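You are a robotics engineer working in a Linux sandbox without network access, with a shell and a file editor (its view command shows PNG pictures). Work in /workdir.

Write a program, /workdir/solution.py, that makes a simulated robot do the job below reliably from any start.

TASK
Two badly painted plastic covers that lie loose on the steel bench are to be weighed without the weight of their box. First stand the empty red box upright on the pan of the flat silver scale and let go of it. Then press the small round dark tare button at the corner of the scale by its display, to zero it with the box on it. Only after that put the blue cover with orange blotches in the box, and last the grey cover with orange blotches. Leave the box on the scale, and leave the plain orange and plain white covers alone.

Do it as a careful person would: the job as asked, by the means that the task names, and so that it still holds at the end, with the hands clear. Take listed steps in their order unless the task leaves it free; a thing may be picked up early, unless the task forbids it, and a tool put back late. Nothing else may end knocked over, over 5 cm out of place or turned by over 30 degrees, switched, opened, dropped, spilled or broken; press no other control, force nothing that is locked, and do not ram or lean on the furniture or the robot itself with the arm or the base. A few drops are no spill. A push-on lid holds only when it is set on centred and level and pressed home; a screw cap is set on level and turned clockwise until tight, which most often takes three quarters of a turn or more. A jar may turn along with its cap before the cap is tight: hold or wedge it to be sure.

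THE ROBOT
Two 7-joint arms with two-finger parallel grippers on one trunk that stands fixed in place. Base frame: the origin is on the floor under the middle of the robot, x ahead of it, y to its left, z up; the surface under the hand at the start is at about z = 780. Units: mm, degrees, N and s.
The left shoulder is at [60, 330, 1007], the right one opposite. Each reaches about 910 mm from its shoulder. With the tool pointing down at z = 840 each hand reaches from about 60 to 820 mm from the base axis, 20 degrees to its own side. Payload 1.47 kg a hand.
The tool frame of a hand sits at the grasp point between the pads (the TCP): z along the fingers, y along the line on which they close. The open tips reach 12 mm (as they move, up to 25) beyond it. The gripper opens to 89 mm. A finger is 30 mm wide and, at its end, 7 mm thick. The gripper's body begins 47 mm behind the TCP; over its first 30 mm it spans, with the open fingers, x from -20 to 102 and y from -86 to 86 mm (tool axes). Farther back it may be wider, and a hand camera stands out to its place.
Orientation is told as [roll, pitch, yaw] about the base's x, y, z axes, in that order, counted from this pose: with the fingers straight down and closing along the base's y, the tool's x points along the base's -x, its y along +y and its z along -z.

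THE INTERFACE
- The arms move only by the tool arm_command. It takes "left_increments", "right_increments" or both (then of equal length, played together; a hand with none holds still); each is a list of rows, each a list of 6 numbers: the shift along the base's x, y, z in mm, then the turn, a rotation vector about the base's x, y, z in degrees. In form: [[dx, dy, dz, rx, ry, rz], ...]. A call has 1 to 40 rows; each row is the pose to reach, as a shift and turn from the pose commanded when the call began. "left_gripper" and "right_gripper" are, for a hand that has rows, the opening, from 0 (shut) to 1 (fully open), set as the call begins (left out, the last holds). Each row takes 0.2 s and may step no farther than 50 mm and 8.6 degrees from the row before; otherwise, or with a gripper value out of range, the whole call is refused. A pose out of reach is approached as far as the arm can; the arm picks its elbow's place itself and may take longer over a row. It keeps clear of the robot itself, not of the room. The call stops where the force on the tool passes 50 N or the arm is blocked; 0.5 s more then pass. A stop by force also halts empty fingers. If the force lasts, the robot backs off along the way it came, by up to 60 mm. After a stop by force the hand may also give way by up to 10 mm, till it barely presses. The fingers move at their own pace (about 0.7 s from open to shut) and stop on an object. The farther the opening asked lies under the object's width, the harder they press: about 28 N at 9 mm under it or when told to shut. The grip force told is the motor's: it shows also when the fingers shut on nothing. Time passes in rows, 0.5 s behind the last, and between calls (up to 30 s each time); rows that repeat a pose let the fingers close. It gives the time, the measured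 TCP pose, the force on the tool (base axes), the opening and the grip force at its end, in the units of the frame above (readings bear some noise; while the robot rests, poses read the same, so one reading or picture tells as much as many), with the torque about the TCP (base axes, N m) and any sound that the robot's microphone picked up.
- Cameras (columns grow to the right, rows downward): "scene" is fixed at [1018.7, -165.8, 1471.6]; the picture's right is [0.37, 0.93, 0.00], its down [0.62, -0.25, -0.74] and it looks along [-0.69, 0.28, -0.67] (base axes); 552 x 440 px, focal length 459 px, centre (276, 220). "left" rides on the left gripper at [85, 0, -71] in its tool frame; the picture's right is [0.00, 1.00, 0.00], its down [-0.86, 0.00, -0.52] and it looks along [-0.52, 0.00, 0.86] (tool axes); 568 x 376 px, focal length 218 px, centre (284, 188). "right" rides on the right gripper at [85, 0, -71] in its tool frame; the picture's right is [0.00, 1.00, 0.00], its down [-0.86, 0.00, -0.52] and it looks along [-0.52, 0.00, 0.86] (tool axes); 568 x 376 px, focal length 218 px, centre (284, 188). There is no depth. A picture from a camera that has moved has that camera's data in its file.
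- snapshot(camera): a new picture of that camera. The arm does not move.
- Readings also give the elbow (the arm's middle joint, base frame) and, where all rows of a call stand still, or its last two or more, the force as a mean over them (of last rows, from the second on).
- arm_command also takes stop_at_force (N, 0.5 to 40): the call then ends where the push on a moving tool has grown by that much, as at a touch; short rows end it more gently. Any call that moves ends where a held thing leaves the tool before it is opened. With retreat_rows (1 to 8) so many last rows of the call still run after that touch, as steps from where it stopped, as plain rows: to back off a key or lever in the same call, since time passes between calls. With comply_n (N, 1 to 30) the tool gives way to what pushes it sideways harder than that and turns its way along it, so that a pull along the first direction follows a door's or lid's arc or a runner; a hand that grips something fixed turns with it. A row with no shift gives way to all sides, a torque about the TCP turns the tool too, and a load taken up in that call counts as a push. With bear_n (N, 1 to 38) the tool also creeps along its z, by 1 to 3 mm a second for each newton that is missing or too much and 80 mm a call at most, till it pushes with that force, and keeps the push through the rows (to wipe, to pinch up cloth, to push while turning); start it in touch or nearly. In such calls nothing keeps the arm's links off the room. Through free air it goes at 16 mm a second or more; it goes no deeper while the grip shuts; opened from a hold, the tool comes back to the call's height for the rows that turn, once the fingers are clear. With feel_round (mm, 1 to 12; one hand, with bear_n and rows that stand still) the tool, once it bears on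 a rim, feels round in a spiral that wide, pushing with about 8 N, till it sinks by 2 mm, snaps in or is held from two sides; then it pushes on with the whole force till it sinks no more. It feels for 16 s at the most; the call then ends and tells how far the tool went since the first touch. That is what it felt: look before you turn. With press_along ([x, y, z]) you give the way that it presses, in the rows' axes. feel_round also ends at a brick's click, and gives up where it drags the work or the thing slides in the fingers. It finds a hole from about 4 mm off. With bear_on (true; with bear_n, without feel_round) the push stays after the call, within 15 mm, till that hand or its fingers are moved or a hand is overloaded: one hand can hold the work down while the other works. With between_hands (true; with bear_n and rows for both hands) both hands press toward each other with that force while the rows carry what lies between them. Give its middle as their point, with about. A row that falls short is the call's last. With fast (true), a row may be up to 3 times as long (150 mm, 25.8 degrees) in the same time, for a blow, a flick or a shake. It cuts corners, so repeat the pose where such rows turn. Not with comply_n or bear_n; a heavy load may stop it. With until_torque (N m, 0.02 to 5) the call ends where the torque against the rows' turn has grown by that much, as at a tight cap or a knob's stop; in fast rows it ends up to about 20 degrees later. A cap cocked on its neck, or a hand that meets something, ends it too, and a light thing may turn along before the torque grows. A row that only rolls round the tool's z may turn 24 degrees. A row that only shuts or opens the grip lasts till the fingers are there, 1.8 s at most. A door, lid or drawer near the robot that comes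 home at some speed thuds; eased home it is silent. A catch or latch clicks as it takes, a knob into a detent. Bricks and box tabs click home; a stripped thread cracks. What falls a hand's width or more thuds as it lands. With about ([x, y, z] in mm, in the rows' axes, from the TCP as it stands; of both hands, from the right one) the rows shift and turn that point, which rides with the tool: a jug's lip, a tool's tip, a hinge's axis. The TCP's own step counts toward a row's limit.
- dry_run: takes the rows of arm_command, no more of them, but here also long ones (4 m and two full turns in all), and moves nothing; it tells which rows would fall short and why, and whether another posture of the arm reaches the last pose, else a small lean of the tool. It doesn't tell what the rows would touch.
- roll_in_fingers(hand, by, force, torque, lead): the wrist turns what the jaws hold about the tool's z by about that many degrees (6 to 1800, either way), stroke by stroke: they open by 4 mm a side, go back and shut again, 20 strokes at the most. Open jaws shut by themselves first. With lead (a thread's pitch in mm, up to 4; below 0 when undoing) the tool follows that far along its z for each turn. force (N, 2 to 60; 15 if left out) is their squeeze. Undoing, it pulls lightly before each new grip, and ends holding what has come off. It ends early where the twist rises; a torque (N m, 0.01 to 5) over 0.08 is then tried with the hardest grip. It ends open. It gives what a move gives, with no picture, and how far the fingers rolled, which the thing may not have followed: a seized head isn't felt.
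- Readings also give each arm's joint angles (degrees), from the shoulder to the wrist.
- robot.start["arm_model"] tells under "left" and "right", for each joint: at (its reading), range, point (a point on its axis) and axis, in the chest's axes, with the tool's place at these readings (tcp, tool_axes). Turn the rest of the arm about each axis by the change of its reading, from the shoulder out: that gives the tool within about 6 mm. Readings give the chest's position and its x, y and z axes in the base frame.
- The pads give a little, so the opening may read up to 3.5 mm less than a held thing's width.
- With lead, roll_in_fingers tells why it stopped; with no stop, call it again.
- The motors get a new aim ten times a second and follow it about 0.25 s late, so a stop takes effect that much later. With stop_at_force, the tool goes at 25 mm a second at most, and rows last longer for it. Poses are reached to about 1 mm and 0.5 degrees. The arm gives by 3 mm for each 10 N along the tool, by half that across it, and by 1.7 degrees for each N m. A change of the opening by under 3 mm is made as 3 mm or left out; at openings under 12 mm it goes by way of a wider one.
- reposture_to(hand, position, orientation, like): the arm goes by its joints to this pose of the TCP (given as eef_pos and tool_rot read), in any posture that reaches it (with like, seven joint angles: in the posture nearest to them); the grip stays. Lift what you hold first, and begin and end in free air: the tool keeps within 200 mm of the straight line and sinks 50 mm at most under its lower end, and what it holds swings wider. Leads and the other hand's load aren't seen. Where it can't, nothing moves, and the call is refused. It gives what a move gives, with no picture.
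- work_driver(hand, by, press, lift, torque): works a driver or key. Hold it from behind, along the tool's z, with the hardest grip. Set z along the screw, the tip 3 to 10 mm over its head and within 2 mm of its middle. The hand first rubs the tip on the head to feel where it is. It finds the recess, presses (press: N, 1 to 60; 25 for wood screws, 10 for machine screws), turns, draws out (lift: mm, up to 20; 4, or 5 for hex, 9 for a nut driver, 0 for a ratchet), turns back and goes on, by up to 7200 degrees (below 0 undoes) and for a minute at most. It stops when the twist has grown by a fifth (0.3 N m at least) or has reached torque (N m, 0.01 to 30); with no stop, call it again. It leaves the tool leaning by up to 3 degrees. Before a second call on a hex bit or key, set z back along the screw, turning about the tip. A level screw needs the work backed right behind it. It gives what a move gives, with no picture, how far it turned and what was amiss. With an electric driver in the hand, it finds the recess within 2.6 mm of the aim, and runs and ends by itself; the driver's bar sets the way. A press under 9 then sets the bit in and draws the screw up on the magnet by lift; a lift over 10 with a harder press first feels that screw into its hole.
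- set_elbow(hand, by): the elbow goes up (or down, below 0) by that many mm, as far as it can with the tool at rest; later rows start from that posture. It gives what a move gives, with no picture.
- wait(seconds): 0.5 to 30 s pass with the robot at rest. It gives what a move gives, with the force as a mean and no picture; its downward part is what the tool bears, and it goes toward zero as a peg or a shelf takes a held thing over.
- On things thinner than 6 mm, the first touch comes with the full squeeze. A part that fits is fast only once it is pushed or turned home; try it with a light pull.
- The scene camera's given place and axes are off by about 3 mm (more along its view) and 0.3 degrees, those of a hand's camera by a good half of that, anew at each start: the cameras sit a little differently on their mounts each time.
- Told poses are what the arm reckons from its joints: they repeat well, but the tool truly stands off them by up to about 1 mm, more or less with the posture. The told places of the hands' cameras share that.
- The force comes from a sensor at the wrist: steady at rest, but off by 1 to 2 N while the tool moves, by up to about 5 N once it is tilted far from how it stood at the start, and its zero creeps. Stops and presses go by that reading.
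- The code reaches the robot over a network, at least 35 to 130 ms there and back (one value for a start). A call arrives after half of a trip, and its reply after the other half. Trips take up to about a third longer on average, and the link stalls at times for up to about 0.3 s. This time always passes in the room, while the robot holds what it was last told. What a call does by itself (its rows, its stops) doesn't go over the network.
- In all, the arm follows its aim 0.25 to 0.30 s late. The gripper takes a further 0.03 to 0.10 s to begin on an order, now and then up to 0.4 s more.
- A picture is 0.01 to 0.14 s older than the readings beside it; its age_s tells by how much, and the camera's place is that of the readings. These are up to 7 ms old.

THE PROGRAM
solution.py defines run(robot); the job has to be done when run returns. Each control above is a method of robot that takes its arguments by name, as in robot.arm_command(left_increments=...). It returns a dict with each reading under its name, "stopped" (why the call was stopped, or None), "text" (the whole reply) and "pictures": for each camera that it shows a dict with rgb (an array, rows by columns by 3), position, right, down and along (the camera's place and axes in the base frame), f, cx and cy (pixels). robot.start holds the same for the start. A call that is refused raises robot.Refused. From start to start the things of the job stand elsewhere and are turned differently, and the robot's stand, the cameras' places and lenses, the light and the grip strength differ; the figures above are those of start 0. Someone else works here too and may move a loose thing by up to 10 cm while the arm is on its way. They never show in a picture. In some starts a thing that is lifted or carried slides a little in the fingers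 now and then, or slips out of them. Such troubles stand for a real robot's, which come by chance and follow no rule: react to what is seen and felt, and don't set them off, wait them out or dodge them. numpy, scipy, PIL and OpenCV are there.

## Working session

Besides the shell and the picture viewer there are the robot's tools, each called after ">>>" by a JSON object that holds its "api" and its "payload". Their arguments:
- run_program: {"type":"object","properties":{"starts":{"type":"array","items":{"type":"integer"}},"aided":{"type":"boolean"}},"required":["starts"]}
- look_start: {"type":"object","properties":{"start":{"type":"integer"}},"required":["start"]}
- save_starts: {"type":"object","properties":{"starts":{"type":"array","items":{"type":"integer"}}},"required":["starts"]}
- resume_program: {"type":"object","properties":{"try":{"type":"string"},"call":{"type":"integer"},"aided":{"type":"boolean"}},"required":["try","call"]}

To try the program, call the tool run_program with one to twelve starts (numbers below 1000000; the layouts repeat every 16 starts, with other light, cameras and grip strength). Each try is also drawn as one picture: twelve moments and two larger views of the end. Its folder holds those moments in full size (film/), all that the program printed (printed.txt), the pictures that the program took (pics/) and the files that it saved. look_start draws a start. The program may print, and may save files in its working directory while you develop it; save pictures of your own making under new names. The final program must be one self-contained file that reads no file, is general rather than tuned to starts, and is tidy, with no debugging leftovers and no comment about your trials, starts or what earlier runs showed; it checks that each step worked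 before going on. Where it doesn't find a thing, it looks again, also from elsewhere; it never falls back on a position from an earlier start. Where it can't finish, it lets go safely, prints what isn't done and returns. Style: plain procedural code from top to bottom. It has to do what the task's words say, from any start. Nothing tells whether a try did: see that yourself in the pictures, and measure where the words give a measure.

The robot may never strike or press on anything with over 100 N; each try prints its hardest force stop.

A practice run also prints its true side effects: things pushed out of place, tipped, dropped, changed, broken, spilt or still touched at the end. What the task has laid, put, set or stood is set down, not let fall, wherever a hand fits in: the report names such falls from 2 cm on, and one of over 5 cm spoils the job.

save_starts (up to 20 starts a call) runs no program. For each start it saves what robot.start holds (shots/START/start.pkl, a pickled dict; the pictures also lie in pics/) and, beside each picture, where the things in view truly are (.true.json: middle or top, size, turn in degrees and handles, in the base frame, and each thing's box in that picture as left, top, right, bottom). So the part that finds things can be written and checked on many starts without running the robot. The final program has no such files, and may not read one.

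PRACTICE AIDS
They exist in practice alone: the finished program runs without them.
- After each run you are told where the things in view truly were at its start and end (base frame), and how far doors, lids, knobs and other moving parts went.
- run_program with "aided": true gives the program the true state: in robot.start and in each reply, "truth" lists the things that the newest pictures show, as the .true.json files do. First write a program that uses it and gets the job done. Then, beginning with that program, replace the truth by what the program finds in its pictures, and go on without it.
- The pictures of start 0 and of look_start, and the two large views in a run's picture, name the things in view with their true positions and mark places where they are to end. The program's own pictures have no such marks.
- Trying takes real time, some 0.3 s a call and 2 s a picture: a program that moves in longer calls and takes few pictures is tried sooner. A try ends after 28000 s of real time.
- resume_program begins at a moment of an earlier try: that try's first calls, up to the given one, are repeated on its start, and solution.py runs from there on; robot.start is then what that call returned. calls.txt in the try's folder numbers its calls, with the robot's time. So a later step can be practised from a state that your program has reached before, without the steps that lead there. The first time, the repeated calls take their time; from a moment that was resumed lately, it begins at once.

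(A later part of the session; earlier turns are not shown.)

```bash
cd /workdir && wc -l dev/main.py && sed -n 1,420p dev/main.py
```

```text
884 dev/main.py
"""Weigh two badly painted covers in the red box: box on the scale, tare, blue cover, grey cover.

Units are mm and degrees. A pose is the array [x, y, z, yaw]. That of the box or a cover is the
middle of its foot and the heading of its long side; that of the scale is the middle of its pan,
heading away from the display; that of a tool is its TCP, with the fingers straight down.
The right hand does the job. The left one only brings it what lies beyond its reach.
"""
import cv2
import numpy as np
from scipy import ndimage
from scipy.spatial.transform import Rotation

BENCH_Z = 780.0
PAN_Z = BENCH_Z + 18.0
BOX_HALF, BOX_HEIGHT, BOX_WALL, BOX_FLOOR = np.array([85.0, 62.5]), 55.0, 3.5, 4.0
COVER_HALF, COVER_HEIGHT = np.array([36.0, 12.5]), 31.0

# Places on the scale, from the middle of its pan.
SCALE_MIDDLE, SCALE_HALF = np.array([-18.0, 0.0]), np.array([110.0, 85.0])
BUTTON = np.array([-104.0, -55.0, 3.0])
DISPLAY, DISPLAY_HALF = np.array([-104.0, 0.0, 0.5]), np.array([12.0, 30.0])
ZERO = np.array([-101.5, 8.5, 0.5])     # where a single digit stands on the display

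# A shape is a list of convex parts, each given by its corners. A cover is an arch with open ends.
BOX_SHAPE = np.array([[[sx * (BOX_HALF[0] - a - inset), sy * (BOX_HALF[1] - b - inset), z]
                       for sx in (-1, 1) for sy in (-1, 1) for a, b in ((0, 5), (5, 0))
                       for z, inset in ((0, 2), (BOX_HEIGHT, 0))]])
ARCH = [(-12.5, 1), (-12.5, 23), (-7, COVER_HEIGHT), (7, COVER_HEIGHT), (12.5, 23), (12.5, 1)]
COVER_SHAPE = np.array([[[sx * COVER_HALF[0], y, z] for sx in (-1, 1) for y, z in strip]
                        for strip in zip(ARCH, ARCH[1:])])
LYING_COVER_SHAPE = np.array([[[sx * COVER_HALF[0], sy * y, z] for sx in (-1, 1) for sy in (-1, 1)
                               for y, z in ((12, 1), (15, 12), (11, 25))]])

FULL_OPENING = 89.0
COVER_GRIP = 20.5       # the opening that holds a cover lightly
TIP = 25.0              # how far the nearly shut fingertips reach beyond the TCP
CAMERA = (-85.0, 0.0)   # where a hand's camera stands out from the tool
REACH = 697.0           # from the shoulder's axis, with the tool straight down
WRIST_RANGE = 155.0     # usable turn of the last joint, to either side
HOVER = 115.0           # the TCP's height over a thing's foot, to look at it
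CLEARANCE = 30.0        # under a carried thing, enough also if it slides down in the fingers
SAFE_Z = BENCH_Z + HOVER
TRIES = 6               # at picking a thing up
ROUNDS = 20             # steps in all, with those done over again
PARK = {"left": (260.0, 520.0, 1100.0), "right": (320.0, -400.0, 1060.0)}
LOOKOUTS = [("right", (400, -20, 1060, -15)), ("right", (520, 20, 1000, -70)), ("left", (370, 230, 1060, 20)),
            ("left", (540, 250, 1010, 60)), ("right", (290, -60, 1040, -60)), ("right", (480, -280, 1040, -30))]
NAMES = {"scale": "scale", "box": "red box", "blue": "blue cover", "grey": "grey cover"}
COVERS = ["blue", "grey"]
STEPS = ["stand the red box on the scale", "tare the scale", "put the blue cover in the box",
         "put the grey cover in the box"]

now = {}          # the newest readings
known = {}        # "scale", "box", "blue", "grey" -> the pose at which it was last seen
bench_grey = {}   # camera -> the colour of the bare bench in its pictures


# ---------------------------------------------------------------- geometry

def wrap(angle, period=360.0):
    return (angle + period / 2) % period - period / 2


def apart(a, b):
    return np.linalg.norm(np.subtract(a[:2], b[:2]))


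def at_height(pose, z):
    return np.array([pose[0], pose[1], z, pose[3]])


def turned(points, angle):
    """Points turned about z."""
    points = np.array(points, float)
    c, s = np.cos(np.radians(angle)), np.sin(np.radians(angle))
    points[..., :2] = points[..., :2] @ np.array([[c, s], [-s, c]])
    return points


def to_base(frame, local):
    """Points (2 or 3 numbers each) or a pose, given in the frame of a pose, in the base frame."""
    local = turned(local, frame[3])
    return local + frame[:local.shape[-1]]


def to_local(frame, points):
    points = np.asarray(points, float)
    return turned(points - frame[:points.shape[-1]], -frame[3])


def grid(xs, ys, z=0.0):
    x, y = np.meshgrid(xs, ys, indexing="ij")
    return np.stack([x, y, np.full(x.shape, z)], axis=-1)


def ring(radius):
    angles = np.linspace(0, 2 * np.pi, 16, endpoint=False)
    return radius * np.stack([np.cos(angles), np.sin(angles), 0 * angles], axis=-1)


def border(half):
    """Points along the sides of a rectangle about the origin."""
    square = grid(np.linspace(-1, 1, 25), np.linspace(-1, 1, 25))[..., :2]
    return square[np.abs(square).max(axis=-1) == 1] * half


def outside_by(points, half):
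    """How far points lie outside a rectangle about the origin; negative inside."""
    excess = np.abs(np.asarray(points)[..., :2]) - half
    return np.linalg.norm(np.maximum(excess, 0), axis=-1) + np.minimum(excess.max(axis=-1), 0)


def climb(score, pose, step):
    """The pose nearby with the best score, and that score: a pattern search in x, y and yaw."""
    moves = np.array([[1, 0, 0, 0], [0, 1, 0, 0], [0.7, 0.7, 0, 0], [0.7, -0.7, 0, 0], [0, 0, 0, 1]])
    best = score(pose)
    while step > 0.3:
        improved = False
        for shift in step * np.vstack([moves, -moves]):
            value = score(pose + shift)
            if value > best:
                pose, best, improved = pose + shift, value, True
        if not improved:
            step /= 2
    return pose, best


def in_box(place):
    return "box" in known and outside_by(to_local(known["box"], place[:2]), BOX_HALF) < -11


def level_under(kind, place):
    """The height of what a thing rests on at that place."""
    if kind != "box" and in_box(place):
        return known["box"][2] + BOX_FLOOR
    if "scale" in known and outside_by(to_local(known["scale"], place[:2]) - SCALE_MIDDLE, SCALE_HALF) < 0:
        return PAN_Z
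    return BENCH_Z


# ---------------------------------------------------------------- seeing

def project(view, points):
    """The array indices (column, row) at which points of the base frame show."""
    offset = np.asarray(points, float) - view["position"]
    zoom = view["f"] / np.maximum(offset @ view["along"], 1.0)
    return np.stack([view["cx"] - 0.5 + zoom * (offset @ view["right"]),
                     view["cy"] - 0.5 + zoom * (offset @ view["down"])], axis=-1)


def back_project(view, mask, z):
    """Where the rays through a mask's pixels meet the level z."""
    rays = (view["along"] + np.outer((columns + 0.5 - view["cx"]) / view["f"], view["right"])
            + np.outer((rows + 0.5 - view["cy"]) / view["f"], view["down"]))
    return (view["position"] + rays * ((z - view["position"][2]) / np.minimum(rays[:, 2:], -1e-3)))[:, :2]


def sample(view, name, points):
    """One of a view's maps at points of the base frame; 0 beyond the picture."""
    pixels = project(view, points)
    return ndimage.map_coordinates(view[name], [pixels[..., 1], pixels[..., 0]], np.float32, order=1)


def grow(mask, pixels):
    return cv2.dilate(mask.astype(np.uint8), np.ones((2 * pixels + 1,) * 2, np.uint8)) > 0


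def without_specks(mask):
    return cv2.morphologyEx(mask.astype(np.uint8), cv2.MORPH_OPEN, np.ones((3, 3), np.uint8)) > 0


def commonest_grey(picture, rgb):
    """The colour of the bare bench: the commonest pale tint among the pixels that show the work area."""
    high, low = rgb.max(axis=2), rgb.min(axis=2)
    pale = (low > 60) & (high < 250) & (high < 1.9 * low)
    on_bench = outside_by(back_project(picture, pale, BENCH_Z) - [480, 0], np.array([220, 600])) < 0
    colours = rgb[pale][on_bench] if on_bench.sum() > 2000 else rgb[pale]
    tints = np.log(colours[:, [0, 2]] / colours[:, [1]])
    tint = np.median(tints, axis=0)
    for width in (0.1, 0.06, 0.04):
        near = np.linalg.norm(tints - tint, axis=1) < width
        tint = np.median(tints[near], axis=0)
    return np.median(colours[near, 1]) * np.exp([tint[0], 0, tint[1]])


def make_view(camera, picture):
    """A picture with its colour maps, all taken against the grey of the bench."""
    rgb = cv2.GaussianBlur(picture["rgb"].astype(np.float32), (0, 0), 0.6) + 4
    if camera not in bench_grey:
        bench_grey[camera] = commonest_grey(picture, rgb)
    r, light, b = np.moveaxis(np.log(rgb / bench_grey[camera]), 2, 0)
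    redness, blueness = r - light, b - light
    magenta = redness + blueness
    red = (redness > 0.5) & (redness + 2 * blueness > 0.5) & (r > -1.3)
    clear = red | (np.maximum(r, np.maximum(light, b)) > -0.8)      # not hidden by the black fingers
    if camera != "scene":
        clear[int(0.9 * len(clear)):] = False                       # nor by the gripper's body
    orange = clear & ~red & (redness > 0.36) & (blueness < -0.15) & (magenta > 0.1)
    yellow = clear & ~red & ~orange & (blueness < -0.4)
    pale = clear & ~grow(red | orange | yellow, 1)
    pink = pale & (magenta > 0.07) & (redness > 0.07)
    return dict(
        picture, light=light, clear=clear, red=red & clear, orange=orange, yellow=yellow, pink=pink,
        blue=pale & (blueness > 0.09) & (blueness < 0.6),
        blotch=pink & (redness - blueness > 0.2) & (blueness < -0.035) & (light > -0.7),
        green=(magenta < -0.07) & (redness < 0.04) & (blueness < -0.03) & (blueness > -0.3) & (light > -0.5),
        bare=clear & (np.abs(redness) < 0.12) & (np.abs(blueness) < 0.09) & (np.abs(light) < 0.45))


def look(robot, camera):
    return make_view(camera, robot.snapshot(camera=camera)["pictures"][camera])


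def silhouette(view, shape, pose):
    """The window of the picture round a shape at a pose, its mask there, and about its whole area."""
    parts = project(view, to_base(pose, shape)).astype(np.float32)
    hull = cv2.convexHull(parts.reshape(-1, 2))[:, 0]
    size = np.array(view["clear"].shape[::-1])
    low = np.clip(hull.min(axis=0) - 8, 0, size - 1).astype(int)
    high = np.clip(hull.max(axis=0) + 9, low + 1, size).astype(int)
    mask = np.zeros((high - low)[::-1], np.uint8)
    for corners in np.round(np.clip(parts - low, -4000, 4000) * 16).astype(np.int32):
        cv2.fillConvexPoly(mask, cv2.convexHull(corners), 1, shift=4)
    return np.s_[low[1]:high[1], low[0]:high[0]], mask > 0, max(cv2.contourArea(hull), 1.0)


def support(view, shape, evidence):
    """The function that tells how much evidence a shape's outline holds at a pose."""
    def score(pose):
        window, mask, _ = silhouette(view, shape, pose)
        return evidence[window][mask].sum()
    return score


def fit_pose(kind, score, middle, z, guess):
    """A thing's pose near a place with the best score; in doubt, that near the guess.

    Its foot is at z, or with z None on whatever lies under it."""
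    foot = level_under(kind, middle) if z is None else z
    starts = sorted((np.array([*middle, foot, yaw]) for yaw in range(0, 180, 15)), key=score)
    pose, best = max((climb(score, start, 8.0) for start in starts[-3:]), key=lambda fit: fit[1])
    if z is None and level_under(kind, pose) != foot:
        pose, best = climb(score, at_height(pose, level_under(kind, pose)), 4.0)
    if guess is not None and apart(guess, middle) < (100 if kind == "box" else 30):
        near, value = climb(score, at_height(guess, level_under(kind, guess) if z is None else z), 4.0)
        if value > 0.98 * best and (z is not None or near[2] == level_under(kind, near)):
            return near
    return pose


def blobs(view, mask, z, least, most):
    """The mask's connected parts over the bench that are of a fitting size on the level z, with their middles."""
    count, labels, stats, _ = cv2.connectedComponentsWithStats(mask.astype(np.uint8))
    for label in range(1, count):
        if stats[label, cv2.CC_STAT_AREA] >= 25:
            middle, size, _ = cv2.minAreaRect(back_project(view, labels == label, z).astype(np.float32))
            if least < max(size) < most and 100 < middle[0] < 900 and abs(middle[1]) < 750:
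                yield labels == label, np.array(middle)


def spot_box(view, z, guess):
    """Yield (pose, merit) for what looks like the red box."""
    for blob, middle in blobs(view, grow(view["red"], 2), (z or BENCH_Z) + BOX_HEIGHT / 2, 90, 420):
        filled = np.zeros(blob.shape, np.uint8)
        cv2.fillConvexPoly(filled, cv2.convexHull(cv2.findNonZero((blob & view["red"]).astype(np.uint8))), 1)
        evidence = np.where(filled, 1.0, -1.0 * view["clear"])
        pose = fit_pose("box", support(view, BOX_SHAPE, evidence), middle, z, guess)
        window, mask, area = silhouette(view, BOX_SHAPE, pose)
        inside = np.count_nonzero(filled[window][mask])
        overlap = inside / (np.count_nonzero(filled) + np.count_nonzero(evidence[window][mask] < 0))
        expected = guess is not None and apart(guess, pose) < 20 and abs(wrap(guess[3] - pose[3], 180)) < 15
        if overlap > 0.75 and inside > (0.25 if expected else 0.7) * area:
            yield pose, overlap * min(1.0, inside / area)


def spot_cover(view, colour, z, guess):
    """Yield (pose, merit) for what looks like the blue or the grey cover with orange blotches."""
    paint_name = "blue" if colour == "blue" else "blotch"
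    paint = view[paint_name]
    other = (view["red"] | view["orange"] | view["yellow"] | view["blue"] | view["blotch"]) & ~paint
    evidence = np.select([paint, other, view["pink"], view["clear"]], [1.0, -1.0, 0.3, -0.4])
    standing, lying = support(view, COVER_SHAPE, evidence), support(view, LYING_COVER_SHAPE, evidence)
    for _, middle in blobs(view, grow(without_specks(paint), 3), (z or BENCH_Z) + COVER_HEIGHT / 2, 20, 170):
        pose, shape = fit_pose(colour, standing, middle, z, guess), COVER_SHAPE
        on_its_side, value = climb(lying, pose, 4.0)
        if value > 1.05 * standing(pose):
            pose, shape = on_its_side, LYING_COVER_SHAPE
        window, mask, area = silhouette(view, shape, pose)
        if np.count_nonzero(mask & view["clear"][window]) < 0.55 * area:
            continue
        inner, around = mask & view["clear"][window], grow(mask, 6) & ~grow(mask, 2)
        fill = (evidence[window][inner] > 0).mean()
        spill = (paint | view["pink"] | view["orange"] | view["yellow"])[window][around].mean()
        if z is None and not in_box(pose):
            spill += 0.7 * view["red"][window][around].mean()       # the label on the box's wall looks pink
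            spill += 0.2 * (pose[2] == PAN_Z)                       # and so does its mirror image in the scale
        shares = {name: view[name][window][inner].mean() for name in (paint_name, "pink", "orange")}
        if fill - spill > 0.45 and min(shares[paint_name], shares["pink"]) > 0.15 and shares["orange"] < 0.12:
            yield pose, (fill - spill) * min(1.0, np.count_nonzero(inner) / area)


def scale_marks(view, pose):
    """How much darker than their surroundings the button is at this pose, and how much greener the display."""
    disc = sample(view, "light", to_base(pose, BUTTON + np.vstack([ring(6.0), ring(8.0)])))
    around = sample(view, "light", to_base(pose, BUTTON + np.vstack([ring(11.5), ring(14.0)])))
    patch = grid(np.linspace(-17, 17, 18), np.linspace(-35, 35, 36))
    within = outside_by(patch, DISPLAY_HALF) < 0
    green = sample(view, "green", to_base(pose, DISPLAY + patch))
    return around.mean() - around.std() / 2 - disc.mean(), green[within].mean() - green[~within].mean()


def spot_scale(view):
    """Yield (pose, merit) for what looks like the scale: a dark round button beside a green display."""
    def scale_at(display):
        return to_base(display, [-DISPLAY[0], -DISPLAY[1], 0, 0])

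    def score(display):
        dark, green = scale_marks(view, scale_at(display))
        return min(dark, 1.2) + 2 * green

    for _, middle in blobs(view, grow(view["green"], 1), PAN_Z, 40, 90):
        start = max((np.array([*middle, PAN_Z, yaw]) for yaw in range(-180, 180, 6)), key=score)
        pose = scale_at(climb(score, start, 4.0)[0])
        dark, green = scale_marks(view, pose)
        if dark > 0.18 and green > 0.45:
            yield pose, green


def spot(view, kind, held=None):
    """All sightings of a thing as (pose, merit): at rest, or in the hand at about the pose held."""
    if kind == "scale":
        return list(spot_scale(view))
    z, guess = (None, known.get(kind)) if held is None else (held[2], held)
    return list(spot_box(view, z, guess) if kind == "box" else spot_cover(view, kind, z, guess))


def see(views, kind):
    """Note where the views show a thing at rest, trusting a good and near sighting most. False if they don't."""
    hits = [(merit - np.linalg.norm(view["position"] - pose[:3]) / 4000, pose)
            for view in views for pose, merit in spot(view, kind)]
    if hits:
        known[kind] = max(hits, key=lambda hit: hit[0])[1]
    return bool(hits)


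def reads_zero(view):
    """Whether the display shows zero: a ring, hollow in its middle, with no other sign before it."""
    def light_at(points):
        return sample(view, "light", to_base(known["scale"], ZERO + points))

    oval = ring(1.0) * [6.8, 4.0, 0]
    shift = min(grid(np.arange(-2, 2.1, 0.5), np.arange(-2, 2.1, 0.5)).reshape(-1, 3),
                key=lambda shift: light_at(oval + shift).mean())
    before = light_at(grid(np.arange(-5, 5.1), np.arange(8.5, 18)) + shift)
    stroke = light_at(oval + shift)
    contrast = light_at(oval * [1, 2.1, 1] + shift)[[3, 4, 5, 11, 12, 13]].mean() - stroke.mean()
    hollow = light_at(shift[None])[0] - stroke[[4, 12]].mean()
    unevenness = (np.median(before) - before.min())
    return contrast > 0.1 and hollow > 0.15 * contrast and unevenness < 0.5 * contrast and stroke.std() < 0.45 * contrast


def clutter(view, kind):
    """Bench places taken by other things than this one: the low ones and the tall ones."""
    others = np.ones(view["clear"].shape, bool)
    window, mask, _ = silhouette(view, BOX_SHAPE if kind == "box" else COVER_SHAPE, known[kind])
    others[window] = ~grow(mask, 5)
    covers = without_specks(view["orange"] | view["blue"] | view["blotch"])
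    low = [back_project(view, covers & others, BENCH_Z + 20)[::5]]
    tall = [back_project(view, without_specks(view["yellow"]) & others, BENCH_Z + 40)[::5]]
    if kind != "box":
        tall.append(to_base(known["box"], border(BOX_HALF - BOX_WALL * in_box(known[kind]))))
        if known[kind][2] < PAN_Z:
            low.append(to_base(known["scale"], SCALE_MIDDLE + border(SCALE_HALF)))
    return np.vstack(low), np.vstack(tall)


# ---------------------------------------------------------------- moving

def tool_pose(hand):
    return np.array([*now[hand + "_eef_pos"], now[hand + "_tool_rot"][2]])


def shoulder(hand):
    return np.add(now["arm_model"][hand]["point"][0], now["chest position"])[:2]


def bearing(hand, place):
    """The direction from a hand's shoulder to a place."""
    x, y = place[:2] - shoulder(hand)
    return np.degrees(np.arctan2(y, x))


def wrist(hand, pose):
    """About how far the last joint stands from the middle of its range at a tool pose."""
    return wrap(pose[3] - bearing(hand, pose) - 180)


def wrist_now(hand):
    joint = now[hand + "_joint angles"][6] * (1 if hand == "left" else -1)
    return joint + wrap(wrist(hand, tool_pose(hand)) - joint)


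def turn_to(hand, goal):
    """The turn that leads to a tool pose without passing the last joint's stop."""
    return bearing(hand, goal) - bearing(hand, tool_pose(hand)) + wrist(hand, goal) - wrist_now(hand)


def in_reach(hand, pose, margin=0.0):
    """Whether a hand gets to a tool pose, with its camera clear of the arms' bases."""
    return (apart(pose, shoulder(hand)) < REACH - margin and abs(wrist(hand, pose)) < WRIST_RANGE
            and all(apart(to_base(pose, CAMERA), shoulder(side)) > 150 for side in PARK))


def command(robot, hand, rows, opening=None, **options):
    """Send rows to one hand. Returns why the call was stopped, or None."""
    if opening is not None:
        options[hand + "_gripper"] = opening / FULL_OPENING
    now.update(robot.arm_command(**{hand + "_increments": np.asarray(rows, float).tolist()}, **options))
    return now["stopped"]
```

```bash
cd /workdir && sed -n 420,884p dev/main.py
```

```text
    return now["stopped"]


def set_fingers(robot, hand, opening):
    command(robot, hand, np.zeros((4, 6)), opening)


def move(robot, hand, goal, step=30.0, opening=None, force=None):
    """Move in a straight line, step mm a row on average; with force, only until a touch. True if it got there."""
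    options = {} if force is None else {"stop_at_force": force}
    while True:
        start = tool_pose(hand)
        change = np.array([*(goal[:3] - start[:3]), turn_to(hand, goal)])
        count = int(max(np.linalg.norm(change[:3]) / step, abs(change[3]) / 5.5)) + 1
        shares = np.linspace(0, 1, min(count, 30) + 1)[1:]
        if force is None:
            shares = shares ** 2 * (3 - 2 * shares)
        poses = start + np.outer(shares * len(shares) / count, change)
        attitude = Rotation.from_euler("xyz", now[hand + "_tool_rot"], degrees=True)
        turns = Rotation.from_euler("z", poses[:, 3:], degrees=True) * attitude.inv()
        stopped = command(robot, hand, np.hstack([poses[:, :3] - start[:3], turns.as_rotvec(degrees=True)]),
                          opening, **options)
        error = tool_pose(hand) - poses[-1]
        if stopped or np.linalg.norm(error[:3]) > 6 or abs(wrap(error[3])) > 4:
            return False
        if count <= 30:
            return True


def rise(robot, hand, z=SAFE_Z):
    if tool_pose(hand)[2] < z - 3:
        move(robot, hand, at_height(tool_pose(hand), z), step=20)


def park(robot, hand):
    place = np.array(PARK[hand])
    if apart(tool_pose(hand), place) > 20:
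        rise(robot, hand)
        move(robot, hand, np.array([*place, bearing(hand, place) + 180 + np.clip(wrist_now(hand), -140, 140)]))


def travel(robot, hand, goal, opening=None):
    """Take an empty hand to a pose, above all that is on the bench and with the other hand out of the way."""
    park(robot, "left" if hand == "right" else "right")
    rise(robot, hand)
    if move(robot, hand, goal, opening=opening) or move(robot, hand, goal):
        return True
    rise(robot, hand, SAFE_Z + 100)
    try:
        now.update(robot.reposture_to(hand=hand, position=[*goal[:2].tolist(), max(goal[2], SAFE_Z + 70)],
                                      orientation=[0.0, 0.0, float(wrap(goal[3]))]))
    except robot.Refused:
        return False
    return move(robot, hand, goal)


def find(robot, kind, hand="right"):
    """Note where a thing is: look from here, then from above its last place, then from all over the bench."""
    rise(robot, hand)
    if see([look(robot, hand), look(robot, "scene")], kind):
        return
    lookouts = list(LOOKOUTS)
    if kind in known:
        place = known[kind][:2]
        side = "right" if apart(place, shoulder("right")) < REACH - 50 else "left"
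        lookouts = [(side, (*place, SAFE_Z + 80, bearing(side, place) + turn)) for turn in (-45, -150)] + lookouts
    for side, pose in lookouts:
        travel(robot, side, np.array(pose, float), FULL_OPENING)
        if see([look(robot, side), look(robot, "scene")], kind):
            return
    raise RuntimeError(f"the {NAMES[kind]} is nowhere to be seen")


# ---------------------------------------------------------------- picking up and setting down

def finger_room(tool, opening, low, tall):
    """The gap between the fingers at a tool pose and low and tall things; the fingers thicken upward."""
    gaps = [outside_by(to_local(tool, points), np.array([15.0, opening / 2 + thickness]))
            for points, thickness in ((low, 11.0), (tall, 24.0))]
    return np.concatenate(gaps).min(initial=99.0)


def grips(kind):
    """The ways to hold a thing: the tool's pose in its frame, the opening to come with, and a penalty."""
    if kind == "box":
        x, y = BOX_HALF - BOX_WALL / 2
        walls = [(0, y, 0, 0), (0, -y, 0, 0), (x, 0, 90, 6), (-x, 0, 90, 6)]
        return [(np.array([a, b, BOX_HEIGHT - 7, yaw + flip]), opening, penalty + (40 - opening) / 6)
                for a, b, yaw, penalty in walls for flip in (0, 180) for opening in (40, 26)]
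    return [(np.array([along, 0, TIP + 5, flip]), opening, abs(along) / 6 + (54 - opening) / 6)
            for along in (0, 8, -8, 16, -16) for flip in (0, 180) for opening in (54, 46, 38)]


def box_on_pan(grip):
    """The box's pose on the pan, lying across the scale and turned so that this grip is best placed."""
    poses = [to_base(known["scale"], [0, 0, 0, yaw]) for yaw in (90, -90)]
    return min(poses, key=lambda pose: to_local(known["scale"], to_base(pose, grip))[0]
               + 200 * (not in_reach("right", to_base(pose, grip))))


def choose_grip(hand, kind, low, tall, failed):
    """The best grip in reach as (grip, opening), or None. failed lists tool poses that did not work."""
    choices = []
    for grip, opening, penalty in grips(kind):
        tool = to_base(known[kind], grip)
        if not in_reach(hand, tool):
            continue
        penalty += abs(turn_to(hand, tool)) / 120 + max(0.0, abs(wrist(hand, tool)) - 125) / 5
        penalty += sum(max(0.0, 5 - apart(tool, bad) / 5) for bad in failed if abs(wrap(tool[3] - bad[3])) < 20)
        if kind == "box" and hand == "right":
            end = to_base(box_on_pan(grip), grip)
            penalty += abs(turn_to(hand, end) - turn_to(hand, tool)) / 40 + 20 * (not in_reach(hand, end))
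            penalty += abs(wrist(hand, end) - 70) / 100
        choices.append((min(finger_room(tool, opening, low, tall), 8.0) - penalty, grip, opening))
    return max(choices, key=lambda choice: choice[0])[1:] if choices else None


def hand_for(kind):
    """The right hand if it reaches the thing, else the left."""
    for hand in ("right", "left"):
        if any(in_reach(hand, to_base(known[kind], grip), 4) for grip, _, penalty in grips(kind)
               if kind == "box" or penalty == 0):
            return hand
    raise RuntimeError(f"the {NAMES[kind]} is out of reach")


def holds(hand, kind):
    least, most = (1.0, 12.0) if kind == "box" else (COVER_GRIP + 1, 37.0)
    return least < now[hand + "_grip_width"] < most and now[hand + "_grip_force"] > 6


def pick_up(robot, hand, kind, failed):
    """Close the fingers on a thing, following it if it has moved. Returns the grip and the tall things near, or None."""
    low = tall = np.zeros((0, 2))
    for visit in range(5):
        choice = choose_grip(hand, kind, low, tall, failed)
        if choice is None:
            return None
        grip, opening = choice
        tool = to_base(known[kind], grip)
        hover = at_height(tool, known[kind][2] + HOVER)
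        if visit and apart(tool, tool_pose(hand)) < 20 and abs(turn_to(hand, tool)) < 15:
            break
        if not travel(robot, hand, hover, opening):
            failed.append(tool)
            return None
        view = look(robot, hand)
        if not see([view], kind):
            return None
        low, tall = clutter(view, kind)
    else:
        return None

    move(robot, hand, at_height(tool, hover[2] - 12), opening=opening)
    if not move(robot, hand, tool, step=4, force=4):
        short = tool_pose(hand)[2] - tool[2]
        if short > 8:
            failed.append(tool)
            return None
        move(robot, hand, at_height(tool_pose(hand), tool[2] + short + 3))
    expected = known[kind]
    if (not see([look(robot, hand)], kind) or apart(known[kind], expected) > 12
            or abs(wrap(known[kind][3] - expected[3], 180)) > 15):
        failed.append(tool)
        return None
    set_fingers(robot, hand, 0 if kind == "box" else COVER_GRIP)
    if not holds(hand, kind):
        failed.append(tool)
        set_fingers(robot, hand, opening)
        return None
    return np.array([*grip[:2], tool_pose(hand)[2] - expected[2], grip[3]]), tall


def held_pose(hand, grip):
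    """The pose of the thing that a hand holds with this grip."""
    yaw = tool_pose(hand)[3] - grip[3]
    return np.array([*(tool_pose(hand)[:3] - turned(grip[:3], yaw)), yaw])


def carry(robot, hand, kind, grip, poses):
    """Take a held thing through poses. False if it is lost or held up on the way."""
    return all(move(robot, hand, to_base(pose, grip), step=18) and holds(hand, kind) for pose in poses)


def grip_as_seen(view, hand, kind, grip):
    """The grip, corrected by how far the held thing has slid along the fingers' pads."""
    held = held_pose(hand, grip)
    slides = [to_local(held, pose) for pose, _ in spot(view, kind, held)]
    slides = [slide for slide in slides if np.linalg.norm(slide[:2]) < 35 and abs(wrap(slide[3], 180)) < 15]
    if not slides:
        return grip
    along = turned([1.0, 0, 0, 0], grip[3])
    return grip - along * (slides[0] @ along)


def let_go(robot, hand, kind, floor):
    """Lower a held thing until it rests, at the TCP height floor at the latest, open the fingers and rise.

    False if it slipped out before that."""
    for force in (2.5, 4.0):
        if not holds(hand, kind) or move(robot, hand, at_height(tool_pose(hand), floor), step=2.5, force=force):
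            break
    set_down = holds(hand, kind)
    set_fingers(robot, hand, 26 if kind == "box" else max(now[hand + "_grip_width"], 25) + 13)
    rise(robot, hand, max(SAFE_Z, tool_pose(hand)[2] + 70))
    return set_down


def put_down_here(robot, hand, kind):
    """End a carry that failed: set down what the hand may still hold, get clear, and see where the thing is."""
    known[kind] = at_height(tool_pose(hand), BENCH_Z)
    if holds(hand, kind):
        let_go(robot, hand, kind, BENCH_Z + TIP)
    rise(robot, hand, SAFE_Z + 70)
    set_fingers(robot, hand, FULL_OPENING)
    find(robot, kind, hand)


def free_place(robot, hand, kind):
    """A bare place on the bench for a thing, well within the reach of both hands."""
    places = grid(np.arange(200, 620, 5.0), np.arange(-300, 300, 5.0), BENCH_Z)
    bare = np.zeros(places.shape[:2], bool)
    for x, y, yaw in ((400, 60, 20), (330, -20, 5)):
        travel(robot, hand, np.array([x, y, 1060.0, yaw if hand == "left" else -yaw]), FULL_OPENING)
        bare |= sample(look(robot, hand), "bare", places) > 0.5
        bare &= outside_by(to_local(known["scale"], places[..., :2]) - SCALE_MIDDLE, SCALE_HALF) > 0
        room = 5 * ndimage.distance_transform_edt(np.pad(~without_specks(~bare), 1))[1:-1, 1:-1]
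        for side in PARK:
            room[np.linalg.norm(places[..., :2] - shoulder(side), axis=-1) > REACH - 110] = 0
        need = np.linalg.norm(BOX_HALF if kind == "box" else COVER_HALF) + 8
        if room.max() > need:
            merit = np.minimum(room, need + 45) - np.linalg.norm(places[..., :2] - known[kind][:2], axis=-1) / 20
            return places[np.unravel_index(np.where(room > need, merit, -99).argmax(), room.shape)]
    raise RuntimeError(f"there is no free place on the bench for the {NAMES[kind]}")


def passes_near(points, start, end, radius):
    line = np.linspace(start[:2], end[:2], 30)
    return bool(len(points)) and np.linalg.norm(points[:, None] - line, axis=-1).min() < radius


def set_aside(robot, hand, kind, failed):
    """Try to move a thing to a free place on the bench that both hands reach, and see where it is then."""
    place = free_place(robot, hand, kind)
    picked = pick_up(robot, hand, kind, failed)
    if picked is None:
        return find(robot, kind, hand)
    grip, tall = picked
    start = held_pose(hand, grip)
    end = np.array([*place, start[3]])
    twist = wrist_now(hand) + bearing(hand, tool_pose(hand)) - bearing(hand, to_base(end, grip))
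    end[3] += np.clip(twist, -140, 140) - twist
    z = PAN_Z + CLEARANCE + BOX_HEIGHT * passes_near(tall, start, end, 40)
    if not carry(robot, hand, kind, grip, [at_height(start, z), at_height(end, z), at_height(end, BENCH_Z + CLEARANCE)]):
        return put_down_here(robot, hand, kind)
    let_go(robot, hand, kind, BENCH_Z + grip[2] - 8)
    known[kind] = end
    find(robot, kind, hand)


def take(robot, kind, failed):
    """Get a thing into the right hand; if it lies too far, the left one brings it first. Returns as pick_up."""
    if kind not in known:
        find(robot, kind)
    for _ in range(TRIES):
        if hand_for(kind) == "left":
            set_aside(robot, "left", kind, failed)
            continue
        picked = pick_up(robot, "right", kind, failed)
        if picked is not None:
            return picked
        find(robot, kind)
    raise RuntimeError(f"the {NAMES[kind]} can't be picked up")


# ---------------------------------------------------------------- the steps of the job

def look_at_scale(robot):
    """Look at the display and the button from close by, and note the scale's pose. Returns the view."""
    for lookout in ([-115, -25, 135, -20], [-104, -40, 110, -90], [-70, 0, 170, -45], [-115, -25, 135, -20]):
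        travel(robot, "right", to_base(known["scale"], lookout), FULL_OPENING)
        view = look(robot, "right")
        if see([view], "scale"):
            return view
        find(robot, "scale")
    raise RuntimeError("the scale's button can't be made out")


def check_box(robot):
    """Look into the box from above, note its pose, and return the covers that lie in it."""
    expected = [colour for colour in COVERS if colour in known and in_box(known[colour])]
    for _ in range(3):
        place = known["box"][:2]
        hand = "right" if apart(place, shoulder("right")) < REACH - 30 else "left"
        yaw = bearing(hand, place) - (35 if hand == "right" else -35)
        travel(robot, hand, to_base(np.array([*place, PAN_Z, yaw]), [-25, 0, 165, 0]), FULL_OPENING)
        view = look(robot, hand)
        if see([view], "box") and apart(known["box"], place) < 40:
            break
        find(robot, "box", hand)
    else:
        raise RuntimeError("the red box can't be made out")
    see([view], "scale")
    for colour in expected:
        if not see([view], colour):
            find(robot, colour, hand)
    return [colour for colour in expected if in_box(known[colour])]


def box_on_pan_within(shift, turn):
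    box = to_local(known["scale"], known["box"])
    return bool(np.linalg.norm(box[:2]) < shift and abs(wrap(box[3] - 90, 180)) < turn)


def carry_box_to_pan(robot, grip):
    """Take the held box out to the front, turn it there, bring it over the pan and set it down."""
    scale, start = known["scale"], held_pose("right", grip)
    z = PAN_Z + CLEARANCE + 5
    end = box_on_pan(grip)
    u, v = to_local(scale, start[:2])
    way = [start, end]
    if apart(start, end) > 60 or abs(wrap(end[3] - start[3])) > 25:
        way[1:1] = [np.array([*to_base(scale, [min(u, -90), v]), z, start[3]]),
                    np.array([*to_base(scale, [-90, 0.4 * v]), z, end[3]])]
    if not carry(robot, "right", "box", grip, [at_height(pose, z) for pose in way]):
        return put_down_here(robot, "right", "box")
    view = look(robot, "right")
    see([view], "scale")
    grip = grip_as_seen(view, "right", "box", grip)
    end = box_on_pan(grip)
    if not carry(robot, "right", "box", grip, [at_height(end, z)]):
        return put_down_here(robot, "right", "box")
    let_go(robot, "right", "box", PAN_Z + grip[2] - 8)
    known["box"] = end


def over_button(height, yaw=-25.0):
    """The tool's pose with the shut fingertips that high over the tare button."""
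    return to_base(known["scale"], [*BUTTON + [0, 0, TIP + height], yaw])


def tare(robot):
    """Press the tare button with shut fingers, harder each time, until the display shows zero.

    False if the box has moved meanwhile or something is in the fingers' way."""
    for force in (8, 13, 20, 30):
        look_at_scale(robot)
        travel(robot, "right", over_button(70), 0)
        view = look(robot, "right")
        if not (see([view], "scale") and see([view], "box") and box_on_pan_within(15, 12)
                and move(robot, "right", over_button(70)) and move(robot, "right", over_button(8), step=4, force=4)):
            return False
        move(robot, "right", over_button(-4 - 0.3 * force), step=1, force=force)
        move(robot, "right", at_height(tool_pose("right"), over_button(70)[2]))
        for yaw in (-25, -90, -55):
            now.update(robot.wait(seconds=2.0))
            move(robot, "right", over_button(70, yaw))
            view = look(robot, "right")
            if see([view], "scale") and reads_zero(view):
                return True
    raise RuntimeError("the scale doesn't show zero")


def place_in_box(colour, grip, opening):
    """The pose in the box for the held cover that leaves it and the opening fingers room."""
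    box, other = known["box"], known.get("grey" if colour == "blue" else "blue")
    tall = to_base(box, border(BOX_HALF - BOX_WALL))
    low = to_base(other, border(COVER_HALF + 2)) if other is not None and in_box(other) else np.zeros((0, 2))
    frame = np.array([*box[:2], box[2] + BOX_FLOOR, box[3] - 90 + 180 * (abs(wrap(box[3] - 90)) > 90)])
    wish = np.array([0, -29 if colour == "blue" else 29, 0, -20])
    choices = []
    for x, y, _ in grid(np.arange(-24, 25, 6), np.arange(-47, 48, 6)).reshape(-1, 3):
        for yaw in range(-170, 11, 15):
            pose = to_base(frame, [x, y, 0, yaw - grip[3]])
            tool = to_base(pose, grip)
            if in_reach("right", tool):
                room = min(finger_room(tool, opening, low, tall),
                           outside_by(to_local(pose, np.vstack([low, tall])), COVER_HALF).min())
                choices.append((min(room, 10) - (apart((x, y), wish) + abs(yaw - wish[3])) / 50, pose))
    return max(choices, key=lambda choice: choice[0])[1] if choices else None


def carry_cover_to_box(robot, colour, grip, tall):
    """Take the held cover low over the bench to the box, lift it over the rim and set it down inside.

    False if it doesn't get there in the fingers."""
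    opening = now["right_grip_width"] + 13
    start, end = held_pose("right", grip), place_in_box(colour, grip, opening)
    over = known["box"][2] + BOX_HEIGHT + CLEARANCE
    if end is None:
        return False
    line = np.linspace(start[:2], end[:2], 60)
    front = line[np.argmax(outside_by(to_local(known["box"], line), BOX_HALF) < 75)]
    way = [at_height(start, over), at_height(end, over)]
    if apart(front, start) > 30 and not passes_near(tall, start, front, 55):
        beside = np.array([*front, PAN_Z + CLEARANCE, end[3]])
        way[:1] = [at_height(start, beside[2]), beside, at_height(beside, over)]
    if not carry(robot, "right", colour, grip, way):
        return False
    view = look(robot, "right")
    grip = grip_as_seen(view, "right", colour, grip)
    see([view], "box")
    end = place_in_box(colour, grip, opening)
    if end is None or not carry(robot, "right", colour, grip, [at_height(end, over)]):
        return False
    known[colour] = end
    return let_go(robot, "right", colour, end[2] + grip[2] - 8)


def put_cover_in_box(robot, colour, failed):
    """One try at it. A cover that slips out and falls into the box is taken up again and set down."""
    picked = take(robot, colour, failed)
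    for _ in range(3):
        if picked is None or carry_cover_to_box(robot, colour, *picked):
            return
        put_down_here(robot, "right", colour)
        picked = pick_up(robot, "right", colour, failed) if in_box(known[colour]) else None
    if picked is not None:
        put_down_here(robot, "right", colour)


def weigh(robot, done):
    """Check the box before each step and do the first step that is still open. done counts the finished ones."""
    failed, tared = [], False
    for _ in range(ROUNDS):
        inside = check_box(robot) if apart(known["box"], known["scale"]) < 110 else []
        standing = box_on_pan_within(45, 35) if tared else box_on_pan_within(12, 10)
        tared = tared and standing
        in_order = tared and inside == COVERS[:len(inside)]
        done[:] = STEPS[:standing + tared + in_order * len(inside)]
        if inside and not in_order:
            set_aside(robot, "right", inside[-1], failed)
        elif not standing:
            carry_box_to_pan(robot, take(robot, "box", failed)[0])
        elif not tared:
            tared = tare(robot)
        elif inside != COVERS:
            put_cover_in_box(robot, COVERS[len(inside)], failed)
        else:
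            return
    raise RuntimeError("the steps keep failing")


def run(robot):
    for store in (now, known, bench_grey):
        store.clear()
    now.update(robot.start)
    done = []
    try:
        views = [make_view(camera, picture) for camera, picture in robot.start["pictures"].items()]
        for kind in NAMES:
            see(views, kind)
        for kind in ("scale", "box"):
            if kind not in known:
                find(robot, kind)
        look_at_scale(robot)
        weigh(robot, done)
        print("Done: the box stands on the tared scale with both covers in it.")
    except (RuntimeError, robot.Refused) as trouble:
        print(f"Stopped: {trouble}. Not done: {'; '.join(STEPS[len(done):])}.")
    for hand in PARK:
        for kind in ("box", "blue"):
            if holds(hand, kind):
                let_go(robot, hand, kind, BENCH_Z + TIP)
        park(robot, hand)
```

```bash
cd /workdir && cat dev/log.py && cat dev/build.sh && cat dev/sm.py && ls
```

```text
# ======== development logging (not part of the final program) ========
import pickle as _pk, functools as _ft, sys as _sys
_LOG = open("log.txt", "w")
_T = {"truth": None, "n": 0}
def _p(*a):
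    print(f"[{now.get('time_s', 0):6.1f}]", *a, file=_LOG, flush=True)
def _f(x):
    if isinstance(x, np.ndarray): return np.round(x, 1).tolist() if x.size <= 6 else f"arr{x.shape}"
    if isinstance(x, dict): return "view"
    if isinstance(x, (list, tuple)): return [_f(y) for y in x] if len(x) < 5 else f"list{len(x)}"
    if isinstance(x, (float, np.floating)): return round(float(x), 1)
    return x
def _trace(name):
    fn = globals()[name]
    @_ft.wraps(fn)
    def w(*a, **k):
        _p(">", name, *[_f(x) for x in a if not hasattr(x, "arm_command")])
        r = fn(*a, **k)
        _p("<", name, _f(r))
        return r
    globals()[name] = w
for _n in "find pick_up let_go put_down_here free_place set_aside check_box grip_as_seen reads_zero tare place_in_box".split():
    if _n in globals(): _trace(_n)
_command = command
def command(robot, hand, rows, opening=None, **o):
    r = _command(robot, hand, rows, opening, **o)
    extra = [l for l in now["text"].split("\n") if not l.startswith(("left_", "right_", "chest", "time_s")) and "joints allow" not in l]
    _p("  cmd", hand, len(rows), _f(tool_pose(hand)), "w", now[hand + "_grip_width"], "gf", now[hand + "_grip_force"], "Fz", now[hand + "_wrist_force"][2], "j7", now[hand + "_joint angles"][6], o or "", "!!" + " | ".join(extra)[:230] if extra else "")
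    return r
def look(robot, camera):
    r = robot.snapshot(camera=camera)
    _T["truth"] = r.get("truth"); _T["n"] += 1
    who = _sys._getframe(1).f_code.co_name
    pic = dict(r["pictures"][camera])
    _pk.dump({"pic": pic, "camera": camera, "truth": r.get("truth"), "known": dict(known), "grey": dict(bench_grey), "who": who,
              "now": {k: v for k, v in now.items() if k not in ("pictures", "truth")}}, open(f"snap_{_T['n']:03d}_{who}_{camera}.pkl", "wb"))
    _p("  look", _T["n"], camera, who)
    return make_view(camera, pic)
_see = see
def see(views, kind):
    r = _see(views, kind)
    e = ""
    if r and _T["truth"]:
        nm = {"box": "red reject box", "scale": "parts scale pan"}.get(kind, "scrapped cover")
        c = [t for t in _T["truth"] if t["name"] == nm]
        if c:
            t = min(c, key=lambda t: apart(t.get("centre", t.get("top")), known[kind])); p = t.get("centre", t.get("top"))
            e = f"err {apart(p, known[kind]):.1f} {wrap(known[kind][3] - t['yaw'] - 90 * (kind == 'scale'), 180):.1f} tilt {t.get('tilt')} z {t.get('foot_top_z')}"
    _p("  see", kind, _f(known[kind]) if r else "NOT SEEN", e)
    return r
cd /workdir
if [ "$1" = final ]; then cp dev/main.py solution.py; else cat dev/main.py dev/log.py > solution.py; fi
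python3 -c "import ast;ast.parse(open('solution.py').read())"
"""summary of unusual events in runs: sm.py run.."""
import sys,glob,re,pickle,numpy as np
for run in sys.argv[1:]:
  for d in sorted(glob.glob(f'/workdir/runs/{int(run):03d}_start*'),key=lambda s:int(s.split('start')[-1])):
    ev=[]; 
    for l in open(d+'/log.txt'):
        m=re.match(r'\[ *([\d.]+)\] *(.*)',l)
        if not m: continue
        t,l=round(float(m[1])),m[2]
        if l.startswith('< pick_up None'): ev.append(f'{t}:pickfail')
        if l.startswith('> put_down'): ev.append(f'{t}:'+l[2:])
        if l.startswith('> set_aside'): ev.append(f'{t}:aside '+' '.join(l.split()[2:4]))
        if 'NOT SEEN' in l: ev.append(f'{t}:no-'+l.split()[1])
        if l.startswith('< reads_zero False'): ev.append(f'{t}:notzero')
        if l.startswith('< tare False'): ev.append(f'{t}:tarefail')
        e=re.search(r'see (\w+) .* err ([\d.]+) ([-\d.]+)',l)
        if e and (float(e[2])>9 or abs(float(e[3]))>7): ev.append(f'{t}:err-{e[1]} {e[2]}/{e[3]}')
        if '!!' in l:
            x=l.split('!!')[1]; x=re.sub(r"stops so far: \d+, the hardest at \d+ N( \| )?|heard: click( \| )?|stopped in row \d+ \(\w+ hand\): the force on the tool changed by as much.*","",x).strip()
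            if x: ev.append(f'{t}:"{x[:130]}"')
    # things that jump while the hand is shut on nothing / is elsewhere
    last={}
    for f in sorted(glob.glob(d+'/snap_*.pkl')):
        s=pickle.load(open(f,'rb')); n=s['now']
        for t in s['truth'] or []:
            if t['name'] in('red reject box','scrapped cover','parts scale') and t.get('tilt',0)>6: ev.append(f"{round(n['time_s'])}:tilt {t['name'][:3]} {t['tilt']}")
    print(d.split('/')[-1],'|',', '.join(dict.fromkeys(ev)))
dev
pics
runs
shots
solution.py
start0
view
```

```bash
cd /workdir && sh dev/build.sh && ls runs | tail -20
```

```text
010_start12
010_start6
010_start7
010_start8
010_start9
011_start14
011_start15
011_start16
011_start17
011_start18
011_start19
011_start20
011_start21
011_start22
011_start23
011_start24
011_start25
012_start14
012_start23
012_start24
```

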